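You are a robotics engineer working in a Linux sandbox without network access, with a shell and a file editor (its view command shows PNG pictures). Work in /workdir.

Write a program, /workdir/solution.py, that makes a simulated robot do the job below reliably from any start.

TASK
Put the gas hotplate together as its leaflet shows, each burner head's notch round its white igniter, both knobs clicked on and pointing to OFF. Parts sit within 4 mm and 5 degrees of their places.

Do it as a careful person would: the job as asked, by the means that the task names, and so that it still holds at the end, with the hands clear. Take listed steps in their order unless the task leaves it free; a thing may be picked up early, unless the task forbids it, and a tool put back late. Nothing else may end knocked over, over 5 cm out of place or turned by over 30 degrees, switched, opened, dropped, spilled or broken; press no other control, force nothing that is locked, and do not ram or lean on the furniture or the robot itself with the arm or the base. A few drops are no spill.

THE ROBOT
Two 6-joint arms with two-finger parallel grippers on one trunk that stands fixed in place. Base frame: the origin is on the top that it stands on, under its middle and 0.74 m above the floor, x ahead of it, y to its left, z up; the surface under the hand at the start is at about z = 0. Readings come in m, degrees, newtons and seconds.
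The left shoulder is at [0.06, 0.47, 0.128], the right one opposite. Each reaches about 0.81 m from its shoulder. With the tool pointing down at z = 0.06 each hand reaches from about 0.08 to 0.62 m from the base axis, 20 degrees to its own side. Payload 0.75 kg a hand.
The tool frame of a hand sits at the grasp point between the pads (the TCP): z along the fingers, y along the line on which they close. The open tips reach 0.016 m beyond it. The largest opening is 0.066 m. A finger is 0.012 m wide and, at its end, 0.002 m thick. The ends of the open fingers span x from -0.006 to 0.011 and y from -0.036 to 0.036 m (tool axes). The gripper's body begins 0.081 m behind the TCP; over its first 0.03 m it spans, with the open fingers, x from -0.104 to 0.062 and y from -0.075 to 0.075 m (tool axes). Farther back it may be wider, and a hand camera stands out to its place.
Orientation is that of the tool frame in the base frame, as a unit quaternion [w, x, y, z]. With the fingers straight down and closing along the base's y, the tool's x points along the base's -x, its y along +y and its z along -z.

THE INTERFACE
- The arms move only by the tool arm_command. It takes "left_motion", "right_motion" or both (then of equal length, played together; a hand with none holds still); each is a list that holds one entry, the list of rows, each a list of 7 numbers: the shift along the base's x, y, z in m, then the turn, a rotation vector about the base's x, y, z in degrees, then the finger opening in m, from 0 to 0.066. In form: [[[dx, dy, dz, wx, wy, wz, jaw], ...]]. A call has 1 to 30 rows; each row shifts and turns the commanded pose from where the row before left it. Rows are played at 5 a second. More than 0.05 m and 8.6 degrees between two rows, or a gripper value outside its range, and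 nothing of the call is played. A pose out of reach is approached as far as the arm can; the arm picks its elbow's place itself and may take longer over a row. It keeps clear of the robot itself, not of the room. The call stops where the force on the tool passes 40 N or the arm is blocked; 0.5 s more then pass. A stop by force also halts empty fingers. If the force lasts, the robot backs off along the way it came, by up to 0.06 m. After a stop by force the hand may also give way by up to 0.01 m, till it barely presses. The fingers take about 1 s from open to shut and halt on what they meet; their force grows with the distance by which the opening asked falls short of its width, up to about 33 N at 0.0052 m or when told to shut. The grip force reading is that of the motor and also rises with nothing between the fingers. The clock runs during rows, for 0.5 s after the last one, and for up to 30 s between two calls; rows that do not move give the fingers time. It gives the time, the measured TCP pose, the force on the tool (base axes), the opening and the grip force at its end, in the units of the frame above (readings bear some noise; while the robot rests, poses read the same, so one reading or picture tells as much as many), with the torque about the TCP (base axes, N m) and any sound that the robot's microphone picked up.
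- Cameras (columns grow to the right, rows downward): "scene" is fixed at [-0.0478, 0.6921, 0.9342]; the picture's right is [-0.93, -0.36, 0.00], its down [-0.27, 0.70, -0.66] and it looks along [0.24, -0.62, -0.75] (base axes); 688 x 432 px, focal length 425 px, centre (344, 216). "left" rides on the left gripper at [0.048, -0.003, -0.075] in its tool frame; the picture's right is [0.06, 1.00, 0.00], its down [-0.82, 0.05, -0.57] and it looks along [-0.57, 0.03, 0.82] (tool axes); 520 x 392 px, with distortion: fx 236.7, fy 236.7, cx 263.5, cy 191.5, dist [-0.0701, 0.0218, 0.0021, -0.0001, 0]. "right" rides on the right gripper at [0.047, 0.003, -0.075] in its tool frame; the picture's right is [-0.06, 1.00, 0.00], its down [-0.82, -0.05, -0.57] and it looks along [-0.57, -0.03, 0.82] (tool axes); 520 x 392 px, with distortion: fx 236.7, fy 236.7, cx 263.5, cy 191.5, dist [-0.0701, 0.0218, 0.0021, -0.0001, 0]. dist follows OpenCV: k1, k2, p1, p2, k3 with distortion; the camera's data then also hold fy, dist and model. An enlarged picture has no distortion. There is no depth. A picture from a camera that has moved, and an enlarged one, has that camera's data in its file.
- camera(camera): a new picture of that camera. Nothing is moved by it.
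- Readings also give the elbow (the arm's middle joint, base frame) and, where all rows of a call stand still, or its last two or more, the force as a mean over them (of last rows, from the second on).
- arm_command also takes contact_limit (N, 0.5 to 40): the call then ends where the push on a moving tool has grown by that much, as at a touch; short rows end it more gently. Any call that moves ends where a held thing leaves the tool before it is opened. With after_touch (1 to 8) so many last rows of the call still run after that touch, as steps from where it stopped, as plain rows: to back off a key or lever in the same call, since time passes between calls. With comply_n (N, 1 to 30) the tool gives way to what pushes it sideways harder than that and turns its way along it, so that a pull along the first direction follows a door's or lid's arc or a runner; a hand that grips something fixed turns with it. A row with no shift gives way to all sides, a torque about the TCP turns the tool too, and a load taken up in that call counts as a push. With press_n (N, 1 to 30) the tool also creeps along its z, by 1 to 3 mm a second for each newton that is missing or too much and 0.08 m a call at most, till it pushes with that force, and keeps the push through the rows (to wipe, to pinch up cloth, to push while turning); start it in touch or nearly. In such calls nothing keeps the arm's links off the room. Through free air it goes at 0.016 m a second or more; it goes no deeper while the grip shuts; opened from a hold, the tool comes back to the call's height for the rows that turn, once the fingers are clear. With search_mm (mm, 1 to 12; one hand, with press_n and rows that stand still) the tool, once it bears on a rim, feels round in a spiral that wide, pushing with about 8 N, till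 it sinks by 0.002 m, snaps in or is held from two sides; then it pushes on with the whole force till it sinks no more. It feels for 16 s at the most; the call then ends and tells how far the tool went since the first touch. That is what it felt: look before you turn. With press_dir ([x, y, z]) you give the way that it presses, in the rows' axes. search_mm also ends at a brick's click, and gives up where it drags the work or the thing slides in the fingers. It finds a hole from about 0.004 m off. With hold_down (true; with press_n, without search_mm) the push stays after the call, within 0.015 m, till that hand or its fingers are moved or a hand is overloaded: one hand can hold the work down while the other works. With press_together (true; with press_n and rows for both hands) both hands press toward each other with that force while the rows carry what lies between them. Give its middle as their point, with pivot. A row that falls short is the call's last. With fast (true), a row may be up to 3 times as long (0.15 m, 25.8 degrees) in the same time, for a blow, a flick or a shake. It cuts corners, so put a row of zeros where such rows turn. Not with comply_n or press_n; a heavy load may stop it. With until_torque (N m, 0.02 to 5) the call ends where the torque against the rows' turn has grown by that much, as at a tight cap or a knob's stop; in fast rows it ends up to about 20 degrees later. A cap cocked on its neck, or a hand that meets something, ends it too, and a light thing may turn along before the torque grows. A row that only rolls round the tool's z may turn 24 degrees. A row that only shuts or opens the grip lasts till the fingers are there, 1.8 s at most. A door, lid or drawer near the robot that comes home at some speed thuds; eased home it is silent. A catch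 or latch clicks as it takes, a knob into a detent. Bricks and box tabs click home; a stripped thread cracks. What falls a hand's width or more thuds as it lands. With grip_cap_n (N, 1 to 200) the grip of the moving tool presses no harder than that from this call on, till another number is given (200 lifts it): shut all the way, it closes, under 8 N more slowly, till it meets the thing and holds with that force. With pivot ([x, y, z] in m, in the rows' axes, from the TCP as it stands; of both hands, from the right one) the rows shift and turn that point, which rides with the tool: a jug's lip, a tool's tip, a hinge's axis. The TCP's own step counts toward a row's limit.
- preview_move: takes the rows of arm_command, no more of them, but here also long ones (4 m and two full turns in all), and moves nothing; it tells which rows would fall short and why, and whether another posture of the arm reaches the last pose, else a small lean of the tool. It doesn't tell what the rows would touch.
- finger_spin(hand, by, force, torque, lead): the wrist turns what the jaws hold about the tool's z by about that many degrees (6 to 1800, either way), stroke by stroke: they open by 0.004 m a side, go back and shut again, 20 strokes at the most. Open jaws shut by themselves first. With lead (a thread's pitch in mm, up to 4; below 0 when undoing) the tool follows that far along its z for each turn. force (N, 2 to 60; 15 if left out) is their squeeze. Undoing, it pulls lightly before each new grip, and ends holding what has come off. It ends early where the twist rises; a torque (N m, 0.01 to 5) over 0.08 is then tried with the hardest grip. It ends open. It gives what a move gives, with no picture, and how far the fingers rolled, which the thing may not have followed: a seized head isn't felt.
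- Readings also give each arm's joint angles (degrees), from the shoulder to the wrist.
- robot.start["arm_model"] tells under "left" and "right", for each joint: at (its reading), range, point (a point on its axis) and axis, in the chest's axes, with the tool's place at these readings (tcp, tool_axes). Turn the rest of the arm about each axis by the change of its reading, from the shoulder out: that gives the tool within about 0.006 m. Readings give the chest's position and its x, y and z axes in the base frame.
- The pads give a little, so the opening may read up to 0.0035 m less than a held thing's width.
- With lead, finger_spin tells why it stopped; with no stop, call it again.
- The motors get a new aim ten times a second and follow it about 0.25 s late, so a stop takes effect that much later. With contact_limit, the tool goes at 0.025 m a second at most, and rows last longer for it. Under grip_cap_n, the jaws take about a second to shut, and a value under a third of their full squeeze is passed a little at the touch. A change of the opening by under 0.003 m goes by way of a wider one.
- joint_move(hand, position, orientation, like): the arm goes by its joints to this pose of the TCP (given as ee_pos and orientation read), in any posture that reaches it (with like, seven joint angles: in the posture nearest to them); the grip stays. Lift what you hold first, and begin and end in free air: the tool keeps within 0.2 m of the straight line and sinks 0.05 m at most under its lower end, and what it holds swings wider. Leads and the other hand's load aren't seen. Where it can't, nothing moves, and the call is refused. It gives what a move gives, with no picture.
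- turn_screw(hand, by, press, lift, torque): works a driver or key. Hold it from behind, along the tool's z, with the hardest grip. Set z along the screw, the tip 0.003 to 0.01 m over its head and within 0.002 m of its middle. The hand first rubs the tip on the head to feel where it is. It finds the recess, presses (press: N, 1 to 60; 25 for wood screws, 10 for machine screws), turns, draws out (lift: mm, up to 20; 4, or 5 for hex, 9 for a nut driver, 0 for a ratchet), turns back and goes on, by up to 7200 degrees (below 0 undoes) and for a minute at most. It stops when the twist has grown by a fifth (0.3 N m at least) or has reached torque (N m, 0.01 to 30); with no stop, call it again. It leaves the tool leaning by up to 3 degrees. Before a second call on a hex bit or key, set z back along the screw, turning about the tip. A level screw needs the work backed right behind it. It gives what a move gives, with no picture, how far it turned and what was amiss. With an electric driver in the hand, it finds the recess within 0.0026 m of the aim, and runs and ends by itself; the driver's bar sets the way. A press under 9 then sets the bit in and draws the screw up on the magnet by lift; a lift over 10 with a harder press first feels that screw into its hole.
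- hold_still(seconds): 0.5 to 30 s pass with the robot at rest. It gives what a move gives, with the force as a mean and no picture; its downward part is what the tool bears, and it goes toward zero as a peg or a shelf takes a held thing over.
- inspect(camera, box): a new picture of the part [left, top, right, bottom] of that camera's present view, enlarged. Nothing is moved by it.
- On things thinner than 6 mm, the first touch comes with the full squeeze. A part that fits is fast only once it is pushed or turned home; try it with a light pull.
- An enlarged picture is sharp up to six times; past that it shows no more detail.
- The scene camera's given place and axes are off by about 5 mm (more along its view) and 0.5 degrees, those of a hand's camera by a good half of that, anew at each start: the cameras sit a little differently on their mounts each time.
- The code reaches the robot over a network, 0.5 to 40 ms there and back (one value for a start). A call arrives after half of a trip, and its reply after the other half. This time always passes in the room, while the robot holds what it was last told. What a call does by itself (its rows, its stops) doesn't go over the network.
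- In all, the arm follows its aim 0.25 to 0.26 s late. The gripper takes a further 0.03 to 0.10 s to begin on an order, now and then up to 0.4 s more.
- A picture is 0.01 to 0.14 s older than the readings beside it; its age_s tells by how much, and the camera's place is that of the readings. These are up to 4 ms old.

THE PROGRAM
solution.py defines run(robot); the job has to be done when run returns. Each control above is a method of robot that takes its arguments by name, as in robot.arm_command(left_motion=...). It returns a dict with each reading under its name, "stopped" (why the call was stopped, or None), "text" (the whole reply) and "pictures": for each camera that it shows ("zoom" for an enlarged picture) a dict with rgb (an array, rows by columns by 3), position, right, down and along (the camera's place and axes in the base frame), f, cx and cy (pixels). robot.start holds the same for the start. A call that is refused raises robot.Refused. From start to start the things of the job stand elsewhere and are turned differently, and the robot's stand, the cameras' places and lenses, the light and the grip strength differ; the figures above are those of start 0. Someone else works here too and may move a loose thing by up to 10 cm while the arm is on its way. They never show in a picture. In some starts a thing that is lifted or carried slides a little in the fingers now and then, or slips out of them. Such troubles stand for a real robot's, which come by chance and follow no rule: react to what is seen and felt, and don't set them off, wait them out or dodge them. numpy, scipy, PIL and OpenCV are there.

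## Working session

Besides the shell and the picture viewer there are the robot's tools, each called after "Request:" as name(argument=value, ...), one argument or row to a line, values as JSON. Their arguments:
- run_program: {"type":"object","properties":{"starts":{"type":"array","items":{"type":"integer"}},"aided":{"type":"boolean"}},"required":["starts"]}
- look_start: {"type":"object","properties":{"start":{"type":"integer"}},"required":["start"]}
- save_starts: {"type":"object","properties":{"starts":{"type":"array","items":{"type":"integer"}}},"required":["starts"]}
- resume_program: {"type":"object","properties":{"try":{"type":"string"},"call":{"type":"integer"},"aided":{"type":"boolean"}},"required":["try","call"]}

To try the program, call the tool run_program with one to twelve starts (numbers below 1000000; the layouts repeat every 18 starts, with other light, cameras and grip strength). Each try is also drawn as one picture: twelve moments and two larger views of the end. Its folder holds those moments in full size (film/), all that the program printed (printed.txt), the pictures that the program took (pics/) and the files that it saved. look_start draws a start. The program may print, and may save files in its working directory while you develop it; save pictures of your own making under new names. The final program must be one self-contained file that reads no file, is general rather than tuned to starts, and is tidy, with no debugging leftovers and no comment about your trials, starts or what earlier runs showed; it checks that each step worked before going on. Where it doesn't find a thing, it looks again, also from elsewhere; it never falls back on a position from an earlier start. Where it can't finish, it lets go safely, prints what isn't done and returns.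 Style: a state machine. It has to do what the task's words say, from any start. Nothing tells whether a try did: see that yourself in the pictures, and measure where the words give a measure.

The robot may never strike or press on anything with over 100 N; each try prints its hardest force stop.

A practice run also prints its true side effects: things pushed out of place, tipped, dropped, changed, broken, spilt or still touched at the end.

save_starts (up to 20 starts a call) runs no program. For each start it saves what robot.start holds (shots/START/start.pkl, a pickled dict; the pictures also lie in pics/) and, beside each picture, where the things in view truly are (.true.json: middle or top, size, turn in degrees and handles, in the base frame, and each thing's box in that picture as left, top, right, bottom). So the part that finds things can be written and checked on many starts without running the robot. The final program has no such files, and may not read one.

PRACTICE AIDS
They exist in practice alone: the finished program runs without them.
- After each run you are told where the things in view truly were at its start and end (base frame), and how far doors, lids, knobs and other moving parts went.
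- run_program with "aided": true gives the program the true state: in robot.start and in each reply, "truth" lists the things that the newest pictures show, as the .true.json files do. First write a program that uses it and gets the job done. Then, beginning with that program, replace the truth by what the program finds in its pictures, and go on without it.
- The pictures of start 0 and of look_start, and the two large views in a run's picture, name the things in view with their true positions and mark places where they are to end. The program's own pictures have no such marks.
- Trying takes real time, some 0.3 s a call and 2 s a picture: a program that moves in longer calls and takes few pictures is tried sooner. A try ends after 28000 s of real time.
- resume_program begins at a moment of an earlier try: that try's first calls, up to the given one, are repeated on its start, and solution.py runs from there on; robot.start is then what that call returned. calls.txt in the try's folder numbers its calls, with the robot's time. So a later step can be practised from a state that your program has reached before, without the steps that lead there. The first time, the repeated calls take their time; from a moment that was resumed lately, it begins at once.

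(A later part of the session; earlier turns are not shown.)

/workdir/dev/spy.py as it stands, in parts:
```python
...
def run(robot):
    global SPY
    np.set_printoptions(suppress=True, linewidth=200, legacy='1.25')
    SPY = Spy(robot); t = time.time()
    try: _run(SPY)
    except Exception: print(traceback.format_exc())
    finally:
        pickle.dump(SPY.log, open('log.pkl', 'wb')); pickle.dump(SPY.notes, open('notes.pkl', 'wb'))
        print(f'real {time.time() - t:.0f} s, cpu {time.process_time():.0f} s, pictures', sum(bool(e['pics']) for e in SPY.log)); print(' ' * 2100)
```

Request:
run_program(
  starts=[0,2,17],
  aided=true,
)

```text
start 0: the program ran to its end; ended at 176 s after 100 calls; force stops 0; side effects: none; picture: runs/007_start0/film.png
truly, at the start (base frame, m): drip pan middle [0.322, 0.287, 0.01], turned -104.0 degrees; burner head middle [0.559, 0.274, 0.01], turned 105.0 degrees; burner cap middle [0.224, 0.405, 0.008], turned 44.0 degrees; small grate middle [0.467, -0.318, 0.021], turned -85.0 degrees; drip pan middle [0.073, 0.15, 0.01], turned 154.0 degrees; burner head middle [0.432, 0.439, 0.01], turned 114.0 degrees; burner cap middle [0.512, -0.448, 0.008], turned -166.0 degrees; small grate middle [0.213, -0.3, 0.021], turned -102.0 degrees; red knob middle [0.189, -0.445, 0.014], turned -50.0 degrees; red knob middle [0.334, -0.464, 0.014], turned -134.0 degrees; gas hotplate middle [0.349, -0.015, 0.039], turned -90.0 degrees; hotplate leaflet middle [0.642, -0.011, 0.133], turned -93.0 degrees
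truly, at the end (base frame, m): drip pan middle [0.322, 0.287, 0.01], turned -104.0 degrees; burner head middle [0.559, 0.274, 0.01], turned 105.0 degrees; burner cap middle [0.224, 0.405, 0.008], turned 44.0 degrees; small grate middle [0.467, -0.318, 0.021], turned -85.0 degrees; drip pan middle [0.073, 0.15, 0.01], turned 154.0 degrees; burner head middle [0.432, 0.439, 0.01], turned 114.0 degrees; burner cap middle [0.512, -0.448, 0.008], turned -166.0 degrees; small grate middle [0.213, -0.3, 0.021], turned -102.0 degrees; red knob middle [0.189, -0.445, 0.014], turned -50.0 degrees; red knob middle [0.334, -0.464, 0.014], turned -134.0 degrees; coffee filter ring middle [0.355, -0.845, 0.013], turned -90.0 degrees
2., 405.])), ('burner cap', array([551., 280.])), ('drip pan', array([ 72., 150.])), ('knob', array([ 330., -474.])), ('burner cap', array([ 500., -440.])), ('grate', array([ 210., -303.])), ('knob', array([ 185., -457.])), ('knob', array([ 182., -445.])), ('grate', array([ 460., -321.])), ('burner cap', array([222., 384.])), ('burner cap', array([559., 266.]))]
real 169 s, cpu 50 s, pictures 59

start 2: the program ran to its end; ended at 174 s after 106 calls; force stops 0; side effects: none; picture: runs/007_start2/film.png
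truly, at the start (base frame, m): drip pan middle [0.342, 0.437, 0.01], turned -6.0 degrees; burner head middle [0.43, 0.286, 0.01], turned -104.0 degrees; burner cap middle [0.33, 0.242, 0.008], turned 166.0 degrees; small grate middle [0.613, -0.37, 0.021], turned -62.0 degrees; drip pan middle [0.135, 0.175, 0.01], turned -97.0 degrees; burner head middle [0.188, 0.493, 0.01], turned -5.0 degrees; burner cap middle [0.209, -0.383, 0.008], turned 162.0 degrees; small grate middle [0.335, -0.314, 0.021], turned -88.0 degrees; red knob middle [0.429, -0.536, 0.014], turned -87.0 degrees; red knob middle [0.194, -0.24, 0.014], turned 130.0 degrees; gas hotplate middle [0.349, -0.015, 0.039], turned -90.0 degrees; hotplate leaflet middle [0.586, 0.006, 0.133], turned -90.0 degrees
truly, at the end (base frame, m): drip pan middle [0.342, 0.437, 0.01], turned -6.0 degrees; burner head middle [0.43, 0.286, 0.01], turned -104.0 degrees; burner cap middle [0.33, 0.242, 0.008], turned 166.0 degrees; small grate middle [0.613, -0.37, 0.021], turned -62.0 degrees; drip pan middle [0.135, 0.175, 0.01], turned -97.0 degrees; burner head middle [0.188, 0.493, 0.01], turned -5.0 degrees; burner cap middle [0.209, -0.383, 0.008], turned 162.0 degrees; small grate middle [0.335, -0.314, 0.021], turned -88.0 degrees; red knob middle [0.429, -0.536, 0.014], turned -87.0 degrees; red knob middle [0.194, -0.24, 0.014], turned 130.0 degrees; coffee filter ring middle [0.355, -0.845, 0.013], turned -90.0 degrees
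])), ('burner head', array([181., 491.])), ('burner cap', array([327., 238.])), ('burner head', array([425., 286.])), ('drip pan', array([132., 174.])), ('knob', array([ 195., -247.])), ('knob', array([ 435., -544.])), ('burner cap', array([ 209., -368.])), ('grate', array([ 338., -318.])), ('grate', array([ 615., -365.])), ('burner cap', array([ 211., -382.]))]
real 166 s, cpu 50 s, pictures 66

start 17: the program ran to its end; ended at 177 s after 103 calls; force stops 0; side effects: none; picture: runs/007_start17/film.png
truly, at the start (base frame, m): drip pan middle [0.46, 0.339, 0.01], turned -76.0 degrees; burner head middle [0.666, 0.382, 0.01], turned 69.0 degrees; burner cap middle [0.278, 0.474, 0.008], turned 168.0 degrees; small grate middle [0.496, -0.304, 0.021], turned -160.0 degrees; drip pan middle [0.187, 0.338, 0.01], turned 15.0 degrees; burner head middle [0.367, 0.483, 0.01], turned 111.0 degrees; burner cap middle [0.379, -0.442, 0.008], turned -125.0 degrees; small grate middle [0.153, -0.245, 0.021], turned 3.0 degrees; red knob middle [0.503, -0.116, 0.014], turned -92.0 degrees; red knob middle [0.21, -0.407, 0.014], turned 75.0 degrees; gas hotplate middle [0.348, 0.035, 0.039], turned -90.0 degrees; hotplate leaflet middle [0.643, 0.041, 0.133], turned -89.0 degrees
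truly, at the end (base frame, m): drip pan middle [0.46, 0.339, 0.01], turned -76.0 degrees; burner head middle [0.666, 0.382, 0.01], turned 69.0 degrees; burner cap middle [0.278, 0.474, 0.008], turned 168.0 degrees; small grate middle [0.496, -0.304, 0.021], turned -160.0 degrees; drip pan middle [0.187, 0.338, 0.01], turned 15.0 degrees; burner head middle [0.367, 0.483, 0.01], turned 111.0 degrees; burner cap middle [0.379, -0.442, 0.008], turned -125.0 degrees; small grate middle [0.153, -0.245, 0.021], turned 3.0 degrees; red knob middle [0.503, -0.116, 0.014], turned -92.0 degrees; red knob middle [0.21, -0.407, 0.014], turned 75.0 degrees; coffee filter ring middle [0.355, -0.795, 0.013], turned -90.0 degrees
])), ('drip pan', array([184., 340.])), ('burner head', array([365., 485.])), ('burner head', array([664., 386.])), ('burner cap', array([275., 476.])), ('grate', array([ 499., -303.])), ('knob', array([ 213., -417.])), ('burner cap', array([ 375., -415.])), ('grate', array([ 155., -246.])), ('burner cap', array([ 379., -434.])), ('knob', array([ 504., -113.]))]
real 162 s, cpu 49 s, pictures 62
```

```bash
cd /workdir; sed -i "s/; print(' ' \* 2100)/; print('.' + ' ' * 2100 + '.')/" dev/spy.py; for s in 0 2 17; do grep -v "meas\|'drip\|^ *$" runs/007_start$s/printed.txt | cut -c1-330; done; grep meas runs/007_start0/printed.txt | sed 's/ d \[.*\] |/ |/' | cut -c1-140
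```

```text
[4 7s] plate [369.05 -23.    65.39  -0.28   0.04  -0.02]
[49 94s] calib 14 miss 0.41 plate [369.32 -17.7   62.     0.     0.    -0.53] (array([-0.8, -0.2,  0.4,  2.4, -0.3, -3.7]), array([-1.2, -0.5,  0.4,  0.1,  0.3,  0. ])) (array([-1.7, -0.3,  0.5,  2.3,  2.1, -1.7]), array([-0.5, -0.8,  1.8, -0.2, -0.1,  0.5]))
[50 94s] leaflet (array([648., -24.,  -7.]), -94)
real 169 s, cpu 50 s, pictures 59
[4 8s] plate [368.61  -6.45  65.     0.2    0.06  -0.  ]
[48 93s] calib 14 miss 0.32 plate [369.67 -14.81  62.     0.     0.     0.49] (array([-1.8,  0. ,  0. ,  3.6,  2.1, -0.3]), array([-0.8,  1.8, -2.7,  0.4,  0. , -0.3])) (array([ 0.4, -0.3,  0.7, -1. , -0.9, -0.5]), array([ 0.9, -0.2,  0.7, -0.1,  0.2,  0.2]))
[49 93s] leaflet (array([626., -25., -29.]), -92)
real 166 s, cpu 50 s, pictures 66
[4 8s] plate [372.34  25.47  59.52  -0.41   0.28  -0.37]
[49 96s] calib 14 miss 0.44 plate [370.47  36.79  62.     0.     0.     0.25] (array([-0.6, -0.1,  0.6,  0.3,  0.1, -0.5]), array([-0.2,  4.6, -0.8, -0.2,  0.4, -0. ])) (array([-0.2, -0.1,  0.6,  1.1, -1. ,  0.1]), array([ 1.8,  2. , -1.5, -0.3,  0.1,  0.3]))
[50 96s] leaflet (array([646.,  49.,  -5.]), -88)
real 162 s, cpu 49 s, pictures 62
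[53 99s]   meas drip pan sup 0.96 269 at [318.9 285.5  -0.4] yaw -3.7 tilt 0.3 | truth off [-3.1 -1.5 -0.4] yaw 0.0 tilt 0
[54 99s]   meas grate sup 0.27 434 at [708.2 511.7  -3.3] yaw -0.2 tilt 1.4 | truth off [241.7 829.6  -3.3] yaw -5.2 tilt 0
[55 99s]   meas burner head sup 0.92 282 at [432.5 435.5  -3.8] yaw -156.1 tilt 0.3 | truth off [ 0.5 -3.5 -3.8] yaw -0.1 tilt 0
[56 99s]   meas burner head sup 0.14 278 at [214.1 406.4   0.2] yaw 14.0 tilt 0.4 | truth off [-217.8  -32.6    0.2] yaw 170.0 tilt 0
[57 99s]   meas burner cap sup 0.83 152 at [221.6 404.5  -0.5] yaw -7.2 tilt 0.1 | truth off [-2.4 -0.5 -1. ] yaw 0.0 tilt 0
[58 99s]   meas burner cap sup 0.71 48 at [551.2 279.5   0.5] yaw 4.1 tilt 0.5 | truth off [ 327.2 -125.5    0. ] yaw 0.0 tilt 0
[63 110s]   meas burner cap sup 0.15 124 at [563.  158.   -0.5] yaw -4.8 tilt 0.2 | truth off [ 339. -247.   -1.] yaw 0.0 tilt 0
[68 121s]   meas drip pan sup 0.96 271 at [ 72.2 149.8  -0.8] yaw -4.5 tilt 0.2 | truth off [-0.9 -0.2 -0.8] yaw 0.0 tilt 0
[69 121s]   meas knob sup 0.89 188 at [ 329.7 -474.    -6.9] yaw -45.4 tilt 0.1 | truth off [ -4.3 -10.   -7.4] yaw -1.4 tilt 0
[70 121s]   meas burner cap sup 0.58 135 at [ 500.3 -440.2   -1.2] yaw 6.6 tilt 0.4 | truth off [-11.6   7.8  -1.7] yaw 0.0 tilt 0
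[73 128s]   meas grate sup 0.81 442 at [ 209.5 -303.1   -3.6] yaw 77.0 tilt 0.1 | truth off [-3.5 -3.1 -3.6] yaw -1.0 tilt 0
[74 128s]   meas knob sup 0.81 174 at [ 185.4 -457.3   -6.7] yaw 37.8 tilt 0.2 | truth off [ -3.6 -12.3  -7.2] yaw -2.2 tilt 0
[75 128s]   meas knob sup 0.89 189 at [ 330.2 -472.7   -4.9] yaw -45.3 tilt 0.2 | truth off [-3.8 -8.8 -5.4] yaw -1.3 tilt 0
[79 139s]   meas knob sup 0.83 111 at [ 181.9 -444.6   -2.6] yaw 40.0 tilt 0.8 | truth off [-7.2  0.2 -3.1] yaw 0.0 tilt 0
[82 145s]   meas grate sup 0.92 293 at [ 460.3 -320.6   -1.4] yaw 4.4 tilt 0.2 | truth off [-6.8 -2.6 -1.4] yaw -0.6 tilt 0
[83 145s]   meas burner cap sup 0.13 156 at [ 422.2 -364.1    0.7] yaw -2.6 tilt 0.4 | truth off [-89.7  83.9   0.2] yaw 0.0 tilt 0
[90 161s]   meas burner cap sup 0.73 114 at [222.5 383.5  -0.7] yaw 11.6 tilt 0.4 | truth off [ -1.5 -21.5  -1.2] yaw 0.0 tilt 0
[91 161s]   meas burner cap sup 0.53 126 at [558.8 266.4   0.4] yaw -7.8 tilt 1.5 | truth off [ 334.9 -138.7   -0.1] yaw 0.0 tilt 0
[94 167s]   meas burner cap sup 0.33 121 at [-20.   80.5   1.4] yaw -1.2 tilt 0.3 | truth off [-244.  -324.5    0.9] yaw 0.0 tilt 0
[95 167s]   meas burner cap sup 0.27 119 at [-39.3 126.6  -0.6] yaw -5.3 tilt 0.7 | truth off [-263.4 -278.3   -1.1] yaw 0.0 tilt 0
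```

```bash
cd /workdir && ls -la src dev && wc -l src/*.py && cat dev/build.sh
```

```text
dev:
total 12376
drwxr-xr-x 2 agent agent     4096 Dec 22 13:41 .
drwxr-xr-x 8 agent agent     4096 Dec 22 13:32 ..
-rwxr-xr-x 1 agent agent      273 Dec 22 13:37 build.sh
-rw-r--r-- 1 agent agent     2210 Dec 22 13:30 core.py
-rw-r--r-- 1 agent agent      933 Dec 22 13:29 data.py
-rw-r--r-- 1 agent agent 12236201 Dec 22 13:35 fing.pkl
-rw-r--r-- 1 agent agent   357283 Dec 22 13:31 hp.pkl
-rw-r--r-- 1 agent agent     3246 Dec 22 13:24 lib0.py
-rw-r--r-- 1 agent agent      795 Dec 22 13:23 mont.py
-rw-r--r-- 1 agent agent      969 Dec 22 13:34 plot.py
-rw-r--r-- 1 agent agent     3771 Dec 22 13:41 spy.py
-rw-r--r-- 1 agent agent      484 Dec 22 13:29 t1.py
-rw-r--r-- 1 agent agent     4328 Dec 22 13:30 t2.py
-rw-r--r-- 1 agent agent     2556 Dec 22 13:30 t3.py
-rw-r--r-- 1 agent agent     1905 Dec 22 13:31 t4.py
-rw-r--r-- 1 agent agent     1314 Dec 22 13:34 t5.py
-rw-r--r-- 1 agent agent     3456 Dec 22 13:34 t6.py
-rw-r--r-- 1 agent agent      984 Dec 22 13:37 t7.py
-rw-r--r-- 1 agent agent      577 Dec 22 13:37 x_survey.py

src:
total 72
drwxr-xr-x 2 agent agent  4096 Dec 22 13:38 .
drwxr-xr-x 8 agent agent  4096 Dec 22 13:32 ..
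-rw-r--r-- 1 agent agent  1726 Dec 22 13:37 a_geom.py
-rw-r--r-- 1 agent agent  3312 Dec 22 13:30 b_shape.py
-rw-r--r-- 1 agent agent 11586 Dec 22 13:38 c_things.py
-rw-r--r-- 1 agent agent  9314 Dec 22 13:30 d_view.py
-rw-r--r-- 1 agent agent  2150 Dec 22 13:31 e_chain.py
-rw-r--r-- 1 agent agent  8127 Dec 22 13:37 f_arm.py
-rw-r--r-- 1 agent agent  4545 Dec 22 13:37 g_find.py
-rw-r--r-- 1 agent agent  9563 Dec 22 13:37 h_bench.py
   71 src/a_geom.py
   81 src/b_shape.py
  248 src/c_things.py
  186 src/d_view.py
   46 src/e_chain.py
  170 src/f_arm.py
  100 src/g_find.py
  194 src/h_bench.py
 1096 total
#!/bin/bash
# build.sh final | build.sh [extra files]
cd /workdir
if [ "$1" = final ]; then cat src/[a-z]_*.py > solution.py; else cat src/[a-z]_*.py "$@" dev/spy.py $POST > solution.py; fi
python3 -c "import ast;ast.parse(open('solution.py').read())" && wc -l solution.py
```

```bash
cd /workdir && cat src/a_geom.py src/b_shape.py src/c_things.py
```

```text
from dataclasses import dataclass

import cv2
import numpy as np
from scipy.optimize import least_squares
from scipy.spatial.transform import Rotation

inv = np.linalg.inv
norm = np.linalg.norm


# --------------------------------------------------------------------------
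# Poses: 4 x 4 matrices, lengths in mm, angles in degrees
# --------------------------------------------------------------------------

def turn(x=0.0, y=0.0, z=0.0):
    """Rotation matrix of a rotation vector."""
    return Rotation.from_rotvec([x, y, z], degrees=True).as_matrix()


def turn_of(rot):
    """Rotation vector of a rotation matrix."""
    return Rotation.from_matrix(rot).as_rotvec(degrees=True)


def pose(at=(0, 0, 0), rot=None):
    out = np.eye(4)
    out[:3, 3] = at
    if rot is not None:
        out[:3, :3] = rot
    return out


def apply(frame, points):
    return np.asarray(points, float) @ frame[:3, :3].T + frame[:3, 3]


def moved(frame, step):
    """The frame shifted by step[:3] and turned about its origin by step[3:]."""
    return pose(frame[:3, 3] + step[:3], turn(*step[3:]) @ frame[:3, :3])


def between(start, end):
    """The step that moves start to end."""
    return np.r_[end[:3, 3] - start[:3, 3], turn_of(end[:3, :3] @ start[:3, :3].T)]


def raised(frame, height):
    return pose((0, 0, height)) @ frame


def wrap(angle, period=360.0):
    return (angle + period / 2) % period - period / 2


def heading(vector):
    return np.degrees(np.arctan2(vector[1], vector[0]))


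def yaw_of(frame):
    return heading(frame[:2, 0])


def tilt_of(frame):
    return np.degrees(np.arccos(np.clip(frame[2, 2], -1, 1)))


def unit(vectors):
    return vectors / (norm(vectors, axis=-1, keepdims=True) + 1e-12)


# --------------------------------------------------------------------------
# Shapes: the edges to look for and the solid that hides some of them
# --------------------------------------------------------------------------

def line(start, end, count, fillet=0.0):
    """Edge samples, one a row: place, direction and radius of its rounding."""
    start, end = np.array(start, float), np.array(end, float)
    along = (np.arange(count)[:, None] + 0.5) / count
    return np.c_[start + along * (end - start), np.tile(unit(end - start), (count, 1)),
                 np.full(count, fillet)]


def circle(radius, z, count, at=(0, 0), fillet=0.0, gap=0.0):
    """Edge samples of a level circle that leaves out gap degrees either side of x."""
    angle = np.radians(gap + (360 - 2 * gap) * (np.arange(count) + 0.5) / count)
    cos, sin, one = np.cos(angle), np.sin(angle), np.ones(count)
    return np.c_[at[0] + radius * cos, at[1] + radius * sin, z * one,
                 -sin, cos, 0 * one, fillet * one]


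def polygon(corners, z, spacing, fillet=0.0):
    corners = np.c_[np.array(corners, float), np.full(len(corners), z)]
    return np.vstack([line(a, b, max(1, int(norm(b - a) / spacing)), fillet)
                      for a, b in zip(corners, np.roll(corners, -1, axis=0))])


def rectangle(x0, x1, y0, y1, z, spacing, fillet=0.0):
    return polygon([(x0, y0), (x1, y0), (x1, y1), (x0, y1)], z, spacing, fillet)


def column(radius, z0, z1, count, at=(0, 0)):
    """The two flanks of an upright cylinder."""
    return line((*at, z0), (*at, z1), count, radius)


def fourfold(edges):
    turns = [turn(z=90 * k).T for k in range(4)]
    return np.vstack([np.c_[edges[:, :3] @ rot, edges[:, 3:6] @ rot, edges[:, 6]]
                      for rot in turns])


def slab(*spans, fillet=0.0):
    """Signed distance to a rounded box, each span being (coordinate, low, high)."""
    out = [np.maximum(low - value, value - high) + fillet for value, low, high in spans]
    deepest = np.maximum.reduce(out)
    if not fillet:
        return deepest
    return np.sqrt(sum(np.maximum(o, 0) ** 2 for o in out)) + np.minimum(deepest, 0) - fillet


def block(xs, ys, zs):
    return np.array([(x, y, z) for x in xs for y in ys for z in zs], float)


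def drum(radius, z0, z1, at=(0, 0)):
    return np.vstack([circle(radius, z, 24, at)[:, :3] for z in (z0, z1)])


class Shape:
    """Edges, solid (signed distance of x, y, z) and convex pieces of one kind of thing."""

    RAY = np.r_[0, 0.5, np.arange(1, 12), np.arange(12, 46, 1.5)].astype(np.float32)

    def __init__(self, edges, solid, hulls):
        edges = np.vstack(edges)
        far_side = edges[edges[:, 6] > 0] * [1, 1, 1, 1, 1, 1, -1]
        self.edges = np.vstack([edges, far_side])
        self.solid = solid
        self.hulls = hulls

    def contour(self, eye):
        """Every edge sample, the rounded ones put where they are seen from the eye."""
        points, tangents = self.edges[:, :3], self.edges[:, 3:6]
        return points + self.edges[:, 6:] * unit(np.cross(tangents, eye - points)), tangents

    def shows(self, points, eye):
        start = points.T.astype(np.float32)[:, :, None]
        way = unit(eye - points).T.astype(np.float32)[:, :, None]
        return self.solid(*(start + way * self.RAY)).min(axis=1) > -0.15


# --------------------------------------------------------------------------
# The things. A part's frame is in the middle of its underside, with x toward
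# its notch or pointer. The hotplate's is on its top between the burners, with
# x toward the igniters and OFF.
# --------------------------------------------------------------------------

PLATE_HEIGHT = 62.0
BURNER_Y = 88.0
STEM_X = -108.0
IGNITER_X = 25.0
FOOT_SPAN = 63.0
FINGERTIP = np.array([3.3, 0.0, 16.0])
TOOL_DOWN = np.diag([-1.0, 1.0, -1.0])


def plate_shape():
    def solid(x, y, z):
        y = np.abs(y)
        well, stem = np.hypot(x, y - BURNER_Y), np.hypot(x - STEM_X, y - BURNER_Y)
        body = slab((x, -141, 81), (y, -181, 181), (z, -PLATE_HEIGHT, 0))
        return np.minimum.reduce([
            np.maximum(body, -slab((well, -50, 46.2), (z, -13.2, 50))),
            slab((well, -14, 14), (z, -30, -2.3)),
            slab((well, -9, 8.6), (z, -30, 11), fillet=2),
            slab((stem, -9, 8.7), (z, -9, 2.1)),
            slab((stem, -3, 2.8), (z, -9, 13), fillet=1)])

    lettering = np.vstack([
        rectangle(-4.6, 5.0, 24.8, 26.6, 0, 2), rectangle(-4.6, 5.0, 28.6, 30.4, 0, 2),
        rectangle(-4.6, 5.0, 35.0, 36.8, 0, 2), rectangle(-3.7, 4.1, -25.9, -24.5, 0, 2),
        rectangle(-3.7, -2.4, -30.0, -24.5, 0, 2), circle(4.0, 0, 12, (0.15, -35.05)),
        circle(2.7, 0, 8, (0.15, -35.05)), circle(3.65, 0, 12, (25.7, 6.4)),
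        circle(2.5, 0, 8, (25.7, 6.4)), rectangle(22.1, 29.4, 0.3, 1.6, 0, 2),
        rectangle(22.1, 29.4, -6.1, -4.8, 0, 2), rectangle(28.2, 29.4, -3.6, 1.6, 0, 2),
        rectangle(28.2, 29.4, -10.0, -4.8, 0, 2)])
    edges = [rectangle(-141.2, 81.1, -181.2, 181.2, 0, 5)]
    for y in (BURNER_Y, -BURNER_Y):
        well, stem, igniter = (0, y), (STEM_X, y), (IGNITER_X, y)
        edges += [circle(4.15, 0, 16, (a, y + b))
                  for a in (FOOT_SPAN, -FOOT_SPAN) for b in (FOOT_SPAN, -FOOT_SPAN)]
        edges += [circle(46.2, 0, 40, well), circle(14.05, -2.3, 28, well),
                  column(14.05, -13, -2.3, 4, well), column(8.65, -2.3, 9, 4, well),
                  circle(6.65, 8.8, 20, well, fillet=2), circle(5.75, 11.3, 14, well),
                  column(2.2, -13, 13, 10, igniter), circle(8.7, 2.1, 28, stem),
                  column(2.8, 2.1, 12, 6, stem), circle(1.8, 12, 12, stem, fillet=1),
                  lettering + [*stem, 0, 0, 0, 0, 0]]
    return Shape(edges, solid, [block((-141, 81), (-181, 181), (-PLATE_HEIGHT, 0))])


def leaflet_shape():
    """The leaning board; its frame is on the table in the middle of its front edge."""
    depth, half, height = 153.0, 210.0, 265.0
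    slope = np.hypot(depth, height)

    def solid(x, y, z):
        return np.maximum(slab((x, 0, 193), (y, -half, half), (z, -height, height)),
                          (z * depth - x * height) / slope)

    corners = np.array([(0, -half, 1), (0, half, 1), (depth, half, height), (depth, -half, height)])
    edges = [line(a, b, 40) for a, b in zip(corners, np.roll(corners, -1, axis=0))]
    return Shape(edges, solid, [np.vstack([corners, block((193,), (-half, half), (0,))])])


def pan_shape():
    def solid(x, y, z):
        r = np.hypot(x, y)
        return np.minimum.reduce([
            slab((r, 55.4, 58), (z, 11, 20)), slab((r, 43.4, 58), (z, 11, 13)),
            slab((r - 0.4 * z, 38.2, 40.6), (z, 0, 13)), slab((r, 31.9, 40.6), (z, 0, 2))])

    edges = [circle(58, 20, 90), circle(55.4, 20, 90), circle(58, 11, 60), circle(43.4, 13, 60),
             circle(39, 2, 40), circle(31.9, 2, 60)]
    return Shape(edges, solid, [np.vstack([drum(58, 11, 20), drum(41, 0, 11)])])


def notch_edges():
    cos, sin = np.cos(np.radians(9)), np.sin(np.radians(9))
    return np.vstack([line((20 * cos, 20 * s, 8.8), (30 * cos, 30 * s, 8.8), 14)
                      for s in (sin, -sin)])


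def head_shape():
    def solid(x, y, z):
        r = np.hypot(x, y)
        notch = np.minimum(x * np.tan(np.radians(9)) - np.abs(y), r - 19.6)
        return np.minimum.reduce([
            np.maximum(slab((r, 9.55, 30), (z, 0, 8.8)), notch),
            slab((r, 15.5, 19.6), (z, 0, 20)), slab((r, 9.55, 19.6), (z, 0, 13))])

    edges = [circle(30, 8.8, 80, gap=10), circle(30, 0, 30, gap=10), circle(19.6, 20, 60),
             circle(15.5, 20, 60), circle(9.55, 13, 40), notch_edges()]
    return Shape(edges, solid, [drum(30, 0, 9), drum(20, 9, 20)])


def cap_shape():
    def solid(x, y, z):
        r = np.hypot(x, y)
        return np.minimum.reduce([
            slab((r, -23, 22.5), (z, 6.5, 15), fillet=2), slab((r, -23, 22.5), (z, 6.5, 12)),
            slab((r, -13, 13), (z, 0, 10))])

    edges = [circle(20.5, 13, 110, fillet=2), circle(22.5, 6.5, 90), column(22.5, 6.5, 13, 3)]
    return Shape(edges, solid, [drum(22.5, 6, 15), drum(13, 0, 6)])


def grate_shape():
    def solid(x, y, z):
        out, aside = np.maximum(np.abs(x), np.abs(y)), np.minimum(np.abs(x), np.abs(y))
        foot = np.hypot(out - FOOT_SPAN, aside - FOOT_SPAN)
        prong = np.maximum(slab((out, 27, 65), (aside, -3, 2.9), (z, 0, 42)), 42.7 - 0.21 * out - z)
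        return np.minimum.reduce([
            slab((out, 59.8, 66.3), (z, 20, 30)), prong,
            slab((foot, -7, 6.5), (z, 8, 22)), slab((foot, -3, 3), (z, 0, 20))])

    foot = (FOOT_SPAN, FOOT_SPAN)
    side = [line((x, -55, z), (x, 55, z), 22) for x in (59.8, 66.3) for z in (20, 30)]
    side += [line((27, y, 42), (58, y, 42), 10) for y in (2.9, -2.9)]
    side += [line((27, y, 37), (58, y, 30.5), 8) for y in (2.9, -2.9)]
    side += [line((27, -2.5, z), (27, 2.5, z), 3) for z in (37, 42)]
    side += [column(6.5, 8, 20, 4, foot), circle(6.5, 8, 16, foot), column(3, 0, 8, 3, foot)]
    hulls = [block((59, 67), (-67, 67), (20, 30)), block((27, 66), (-3, 3), (30, 42)),
             drum(6.5, 0, 24, foot)]
    return Shape([fourfold(np.vstack(side))], solid,
                 [hull @ turn(z=90 * k) for hull in hulls for k in range(4)])


def pointer_edges():
    return polygon([(16.5, 0), (1, 3.6), (1, -3.6)], 27.1, 1.0)


def knob_shape():
    def solid(x, y, z):
        return np.minimum(slab((np.hypot(x, y), -19, 19), (z, 0, 12.3)),
                          slab((x, -18, 18), (y, -5, 5), (z, 5, 27), fillet=2))

    edges = [circle(19, 0, 80), circle(19, 12.3, 80), column(19, 0, 12.3, 6),
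             rectangle(-16, 16, -3, 3, 25, 1.7, fillet=2), pointer_edges()]
    edges += [column(2, 13.5, 25, 5, (x, y)) for x in (16, -16) for y in (3, -3)]
    return Shape(edges, solid, [drum(19, 0, 12.3), block((-18, 18), (-5, 5), (12, 27))])


def finger_shape(gap):
    """The fingers as their own camera sees them, in the tool's frame."""
    edges, hulls = [], []
    for side in (1, -1):
        def place(points):
            return (np.array(points, float) + (0, gap / 2, 0)) * (1, side, 1)

        outline = place([(-12.4, 2.9, -14), (-1.6, -0.15, 15.75), (8.2, -0.05, 16),
                         (8.2, 1.5, 16), (13.9, 15.5, -14)])
        edges += [line(a, b, n) for a, b, n in zip(outline, outline[1:], (24, 12, 2, 24))]
        hulls += [np.vstack([outline, place([(-28, 6, -55), (-28, 34, -55), (21.7, 34.6, -55),
                                             (21.7, 6, -55)])]),
                  place(block((0, 21), (8, 35), (-33, -75)))]
    return Shape(edges, lambda x, y, z: np.ones_like(x), hulls)


def hand_points(gap):
    """Points on the outside of the fingers, the gripper's body and the camera."""
    half = gap / 2
    levels = [(16, -2, 8, half, half + 2), (1, -7, 11, half + 1, half + 9),
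              (-14, -13, 14, half + 3, half + 16), (-32, -20, 22, half + 5, half + 38),
              (-55, -28, 22, half + 6, half + 40)]
    points = [block((x0, x1), (y0, y1, -y0, -y1), (z,)) for z, x0, x1, y0, y1 in levels]
    points.append(block(np.linspace(-104, 62, 5), np.linspace(-75, 75, 5), (-81, -120)))
    points.append(block((40, 70), (-25, 25), (-62,)))
    return np.vstack(points)


def joined(shape, others):
    """One shape made of a shape and others, these given as (shape, pose in its frame)."""
    def solid(x, y, z):
        distance = shape.solid(x, y, z)
        for other, frame in others:
            rows = inv(frame)[:3].astype(np.float32)
            distance = np.minimum(distance, other.solid(*[a * x + b * y + c * z + d
                                                          for a, b, c, d in rows]))
        return distance

    edges = [shape.edges] + [
        np.c_[apply(frame, other.edges[:, :3]), other.edges[:, 3:6] @ frame[:3, :3].T,
              other.edges[:, 6]] for other, frame in others]
    return Shape([e[e[:, 6] >= 0] for e in edges], solid, shape.hulls)


@dataclass(eq=False)
class Hold:
    """A way to hold a part: the fingertips' place on it and the hand's heading."""
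    at: tuple
    yaw: float
    width: float
    opening: float
    cost: float = 0.0

    def tool(self, lean=0.0):
        """The tool's pose in the part's frame, leant about the line on which it closes."""
        rot = turn(z=self.yaw) @ turn(y=lean) @ TOOL_DOWN
        at = np.array(self.at) + (0, 0, 4 * abs(np.sin(np.radians(lean))))
        return pose(at - rot @ FINGERTIP, rot)


def holds_round(step, at, yaws, width, opening, cost=0.0):
    """The same hold at every step degrees round a part."""
    return [Hold(turn(z=angle) @ at, angle + yaw, width, opening, cost)
            for angle in range(0, 360, step) for yaw in yaws]


@dataclass(eq=False)
class Kind:
    name: str
    shape: Shape
    plan: list             # level edges that stand out from afar
    radius: float
    height: float
    period: float          # turn after which it looks the same; 0 if it is round
    seat: tuple            # x and z of its place on the hotplate
    entry: float           # z at which it first meets what it goes on
    play: float            # how far off it may be on going in
    holds: list
    marks: object = None   # edges that tell which way it points


PLATE = plate_shape()
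PLATE_PLAN = [rectangle(-141, 81, -181, 181, 0, 6), circle(46, 0, 70, (0, BURNER_Y)),
              circle(46, 0, 70, (0, -BURNER_Y))]
LEAFLET = leaflet_shape()
PAN = Kind("drip pan", pan_shape(), [circle(58, 19, 90), circle(43.4, 12, 50), circle(32, 2, 50)],
           radius=58, height=20, period=0, seat=(0, -11), entry=15, play=1.2,
           holds=holds_round(15, (0, 56.7, 14.3), (0, 180), 2.5, 16))
HEAD = Kind("burner head", head_shape(),
            [circle(30, 8, 80), circle(19.5, 19, 30), circle(15.5, 19, 30), circle(9.5, 12, 24)],
            radius=30, height=20, period=360, seat=(0, -2.3), entry=15, play=0.5,
            holds=holds_round(15, (0, 0, 10.8), (0,), 39, 54), marks=notch_edges())
CAP = Kind("burner cap", cap_shape(), [circle(22.7, 12, 80)],
           radius=22.5, height=15, period=0, seat=(0, 11.2), entry=18, play=0.6,
           holds=holds_round(15, (0, 0, 6.5), (0,), 45, 60))
GRATE = Kind("grate", grate_shape(),
             [fourfold(line((x, -56, 26), (x, 56, 26), 30)) for x in (59, 67)]
             + [fourfold(line((28, y, 39), (56, y, 39), 10)) for y in (3, -3)],
             radius=96, height=42, period=90, seat=(0, -8), entry=0, play=0.6,
             holds=holds_round(90, (12, 63, 19), (0,), 7, 22)
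             + holds_round(90, (-12, 63, 19), (180,), 7, 22))
KNOB = Kind("knob", knob_shape(), [circle(19.3, 8, 60)],
            radius=19, height=27, period=360, seat=(STEM_X, 2.5), entry=13, play=0.4,
            holds=holds_round(180, (0, 0, 14), (0,), 10, 26), marks=pointer_edges())
LEAFLET_ORDER = (PAN, HEAD, CAP, GRATE, KNOB)
```

```bash
cd /workdir && cat src/d_view.py src/e_chain.py
```

```text
# --------------------------------------------------------------------------
# Pictures, and fitting shapes to them
# --------------------------------------------------------------------------

def camera_frame(picture):
    axes = np.array([picture["right"], picture["down"], picture["along"]], float).T
    return pose(1000 * np.array(picture["position"]), turn(*turn_of(axes)))


def toned(rgb):
    """Colours on a scale that gives dark things as much contrast as bright ones."""
    return 100 * np.log(rgb.astype(np.float32) + 30)


def edge_field(tone, blur=1.0, faint=1.0):
    """Sharp edges as doubled-angle direction vectors of length up to one."""
    detail = cv2.GaussianBlur(tone, (0, 0), blur) - 0.8 * cv2.GaussianBlur(tone, (0, 0), 3 * blur)
    gx = cv2.Sobel(detail, cv2.CV_32F, 1, 0, scale=1 / 8)
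    gy = cv2.Sobel(detail, cv2.CV_32F, 0, 1, scale=1 / 8)
    xx, yy, xy = (gx * gx).mean(2), (gy * gy).mean(2), (gx * gy).mean(2)
    strongest = cv2.dilate(xx + yy, np.ones((3, 3), np.uint8))
    scale = np.sqrt((xx + yy) * strongest) + faint ** 2
    return np.dstack([(xx - yy) / scale, 2 * xy / scale])


def match(field, pixels, normals):
    """For each shift (as a place in the field), how well the edges at pixels + shift agree."""
    pixels = np.round(pixels).astype(int)
    low = np.minimum(pixels.min(0), 0)
    high = np.maximum(pixels.max(0), 0)
    stencil = np.zeros((*(high - low + 1)[::-1], 2), np.float32)
    nx, ny = normals.T
    np.add.at(stencil, (pixels[:, 1] - low[1], pixels[:, 0] - low[0]),
              np.c_[nx * nx - ny * ny, 2 * nx * ny] / len(pixels))
    padded = cv2.copyMakeBorder(field, -low[1], high[1], -low[0], high[0], cv2.BORDER_CONSTANT)
    return cv2.matchTemplate(padded, stencil, cv2.TM_CCORR)


class View:
    """An undistorted picture, its camera's pose and a mask of what is in the way."""

    def __init__(self, picture, frame):
        self.rgb = np.ascontiguousarray(picture["rgb"], np.uint8)
        self.tone = toned(self.rgb)
        self.smooth = cv2.GaussianBlur(np.sqrt(self.rgb.astype(np.float32) + 20) * 20, (0, 0), 0.7)
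        self.f = float(picture["f"])
        self.centre = np.array([picture["cx"], picture["cy"]]) - 0.5
        self.size = np.array(self.rgb.shape[1::-1])
        self.frame = frame
        self.hidden = np.zeros(self.rgb.shape[:2], np.uint8)

    def local(self, points):
        return (np.asarray(points, float) - self.frame[:3, 3]) @ self.frame[:3, :3]

    def project(self, points):
        local = self.local(points)
        return self.centre + self.f * local[..., :2] / np.maximum(local[..., 2:], 1.0)

    def scale_at(self, point):
        """Pixels per mm."""
        return self.f / max(self.local(point)[2], 30.0)

    def on_level(self, pixels, z):
        """Where the rays through the pixels meet the level z."""
        pixels = np.atleast_2d(pixels)
        rays = np.c_[(pixels - self.centre) / self.f, np.ones(len(pixels))] @ self.frame[:3, :3].T
        return self.frame[:3, 3] + rays * (z - self.frame[2, 3]) / np.minimum(rays[:, 2:], -1e-3)

    def silhouette(self, hulls, frame):
        mask = np.zeros_like(self.hidden)
        for hull in hulls:
            points = apply(frame, hull)
            points = points[self.local(points)[:, 2] > 8]
            if len(points) > 2:
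                pixels = np.round(self.project(points)).astype(np.int32)
                cv2.fillConvexPoly(mask, cv2.convexHull(pixels), 1)
        return mask

    def hide(self, hulls, frame, margin=2.0):
        """Masks what a thing covers, and margin mm round it."""
        clear = cv2.distanceTransform(1 - self.silhouette(hulls, frame), cv2.DIST_L2, 3)
        self.hidden[clear < 2 + margin * self.scale_at(frame[:3, 3])] = 1

    def free(self, pixels):
        inside = np.all((pixels > 3) & (pixels < self.size - 4), axis=-1)
        spot = np.round(np.clip(pixels, 0, self.size - 1)).astype(int)
        return inside & (self.hidden[spot[..., 1], spot[..., 0]] == 0)

    def sample(self, image, pixels):
        return cv2.remap(image, pixels.astype(np.float32), None, cv2.INTER_LINEAR,
                         borderMode=cv2.BORDER_REPLICATE)

    def outline(self, shape, frame):
        """The edge samples that can be seen: their numbers, places, pixels and normals."""
        eye = apply(inv(frame), self.frame[:3, 3])
        points, tangents = shape.contour(eye)
        pixels = self.project(apply(frame, points))
        index = np.flatnonzero(self.free(pixels))
        index = index[shape.shows(points[index], eye)]
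        points, pixels = points[index], pixels[index]
        along = unit(self.project(apply(frame, points + 0.1 * tangents[index])) - pixels)
        return index, points, pixels, along[:, ::-1] * [1, -1]

    def edges_across(self, pixels, normals, reach):
        """Offsets along each normal at which an edge may lie, and how clear each is (0 to 1)."""
        steps = np.arange(-reach - 4, reach + 5)
        across = pixels[:, None] + steps[:, None] * normals[:, None]
        along = (normals[:, ::-1] * [1, -1])[:, None]
        strips = [self.sample(self.smooth, across + k * along) for k in (-1.5, 0, 1.5)]
        profile = sum(strips) / 3
        slope = norm(profile[:, 2:] - profile[:, :-2], axis=2) / 2
        skew = norm(strips[2] - strips[0], axis=2)[:, 4:-4] / 3
        before, here, after = slope[:, 2:-4], slope[:, 3:-3], slope[:, 4:-2]
        rise = here - np.minimum(slope[:, :-6], slope[:, 6:])
        peak = (here >= before) & (here > after) & (skew < 0.5 * here + 0.5) & (rise > 0.4 * here)
        offset = steps[4:-4] + 0.5 * (after - before) / np.maximum(2 * here - before - after, 1e-3)
        clarity = np.clip((rise - 0.8) / 2.5, 0, 1) * peak * self.free(across[:, 4:-4])
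        return np.where(peak, offset, 0), clarity

    def slide(self, shape, frame, reach):
        """The frame shifted across the view by up to reach mm to where the edges agree best."""
        _, points, pixels, normals = self.outline(shape, frame)
        if len(points) < 12:
            return frame, 0.0
        scale = self.scale_at(apply(frame, points.mean(0)))
        shrink = min(1.0, 1.2 / scale)
        size = tuple(np.round(self.size * shrink).astype(int))
        field = edge_field(cv2.resize(self.tone, size, interpolation=cv2.INTER_AREA))
        field[cv2.resize(self.hidden, size, interpolation=cv2.INTER_NEAREST) > 0] = 0
        middle = np.round(pixels.mean(0) * shrink)
        score = match(field, (pixels + 0.5) * shrink - 0.5 - middle, normals)
        score = cv2.GaussianBlur(score, (0, 0), 0.8)
        rows, cols = np.indices(score.shape)
        score[np.hypot(cols - middle[0], rows - middle[1]) > reach * scale * shrink] = -1
        _, best, _, spot = cv2.minMaxLoc(score)
        shift = self.frame[:3, :2] @ (spot - middle) / (scale * shrink)
        return pose(shift) @ frame, best


class Fit:
    """The pose at which a shape lies on the edges in some views.

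    guess and spread (standard deviations of its shift and turn) hold what the
    edges leave open; slack is how far (mm) an edge may be from its start.
    """

    def __init__(self, views, shape, guess, spread, slack=2.0, start=None):
        self.frame = guess if start is None else start
        self.support, self.count, self.info = 0.0, 0, np.zeros((6, 6))
        prior = np.diag(1 / np.square(np.array(spread, float)))
        for stage in (1.0, 0.6, 0.35, 0.2, 0.0, 0.0):
            found = [self._search(view, shape, slack * stage) for view in views]
            found = [edges for edges in found if edges]
            if not found:
                self.support, self.count = 0.0, 0
                return
            for _ in range(4):
                rows, miss, weight, hit = map(np.concatenate, zip(*map(self._equations, found)))
                self.info = rows.T @ (rows * weight[:, None])
                pull = rows.T @ (weight * miss) - prior @ between(guess, self.frame)
                self.frame = moved(self.frame, np.linalg.solve(self.info + prior, pull))
            self.support, self.count = float(hit.mean()), len(hit)

    def _search(self, view, shape, slack):
        _, points, pixels, normals = view.outline(shape, self.frame)
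        if len(points) < 12:
            return None
        scale = view.scale_at(apply(self.frame, points.mean(0)))
        width = max(slack * scale, 0.15 * scale, 0.8)
        offset, clarity = view.edges_across(pixels, normals, int(2.5 * width) + 2)
        return view, points, pixels, normals, offset, clarity, width

    def _equations(self, found):
        view, points, pixels, normals, offset, clarity, width = found
        places = apply(self.frame, points)
        now = view.project(places)
        apart = offset - np.sum((now - pixels) * normals, axis=1, keepdims=True)
        likely = clarity * np.exp(-0.5 * (apart / width) ** 2)
        total = likely.sum(1)
        inward = -np.sum(normals * (now - view.centre), axis=1) / view.f
        slope = np.c_[normals, inward] @ view.frame[:3, :3].T * view.f / view.local(places)[:, 2:]
        rows = np.c_[slope, np.radians(np.cross(places - self.frame[:3, 3], slope))]
        miss = (likely * apart).sum(1) / (total + 1e-9)
        return rows, miss, total / (total + 0.15) / width ** 2, likely.max(1) > 0.25


# --------------------------------------------------------------------------
# The arms
# --------------------------------------------------------------------------

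class Chain:
    """Kinematics of one arm, from the robot's own description of it."""

    def __init__(self, model, chest):
        self.used = [k for k, (low, high) in enumerate(model["range"]) if high > low]
        self.rest = np.array(model["at"])[self.used]
        self.limits = np.array(model["range"])[self.used]
        self.points = apply(chest, 1000 * np.array(model["point"])[self.used])
        self.axes = unit(np.array(model["axis"])[self.used] @ chest[:3, :3].T)
        axes = turn(*turn_of(np.array(model["tool_axes"]).T))
        self.tool = chest @ pose(1000 * np.array(model["tcp"]), axes)

    def forward(self, joints):
        """Tool pose, its change per degree of each joint, and the places of the joints."""
        turns = Rotation.from_rotvec(self.axes * (joints - self.rest)[:, None], degrees=True)
        rot, at = np.eye(3), np.zeros(3)
        points, axes = np.zeros((2, 6, 3))
        for k, own in enumerate(turns.as_matrix()):
            points[k], axes[k] = rot @ self.points[k] + at, rot @ self.axes[k]
            rot = rot @ own
            at = points[k] - rot @ self.points[k]
        tool = pose(at, rot) @ self.tool
        return tool, np.c_[np.radians(np.cross(axes, tool[:3, 3] - points)), axes].T, points

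    def solve(self, tool, joints):
        """Joint angles near the given ones that reach the pose, or None."""
        for _ in range(30):
            now, jacobian, _ = self.forward(joints)
            step = between(now, tool)
            if norm(step) < 0.01:
                return joints
            change = np.linalg.solve(jacobian.T @ jacobian + 1e-4 * np.eye(6), jacobian.T @ step)
            joints = joints + change * min(1, 20 / np.abs(change).max())
        return None

    def room(self, joints):
        """Degrees left to the nearest end of a joint's range."""
        if joints is None:
            return -180.0
        return min((joints - self.limits[:, 0]).min(), (self.limits[:, 1] - joints).min())
```

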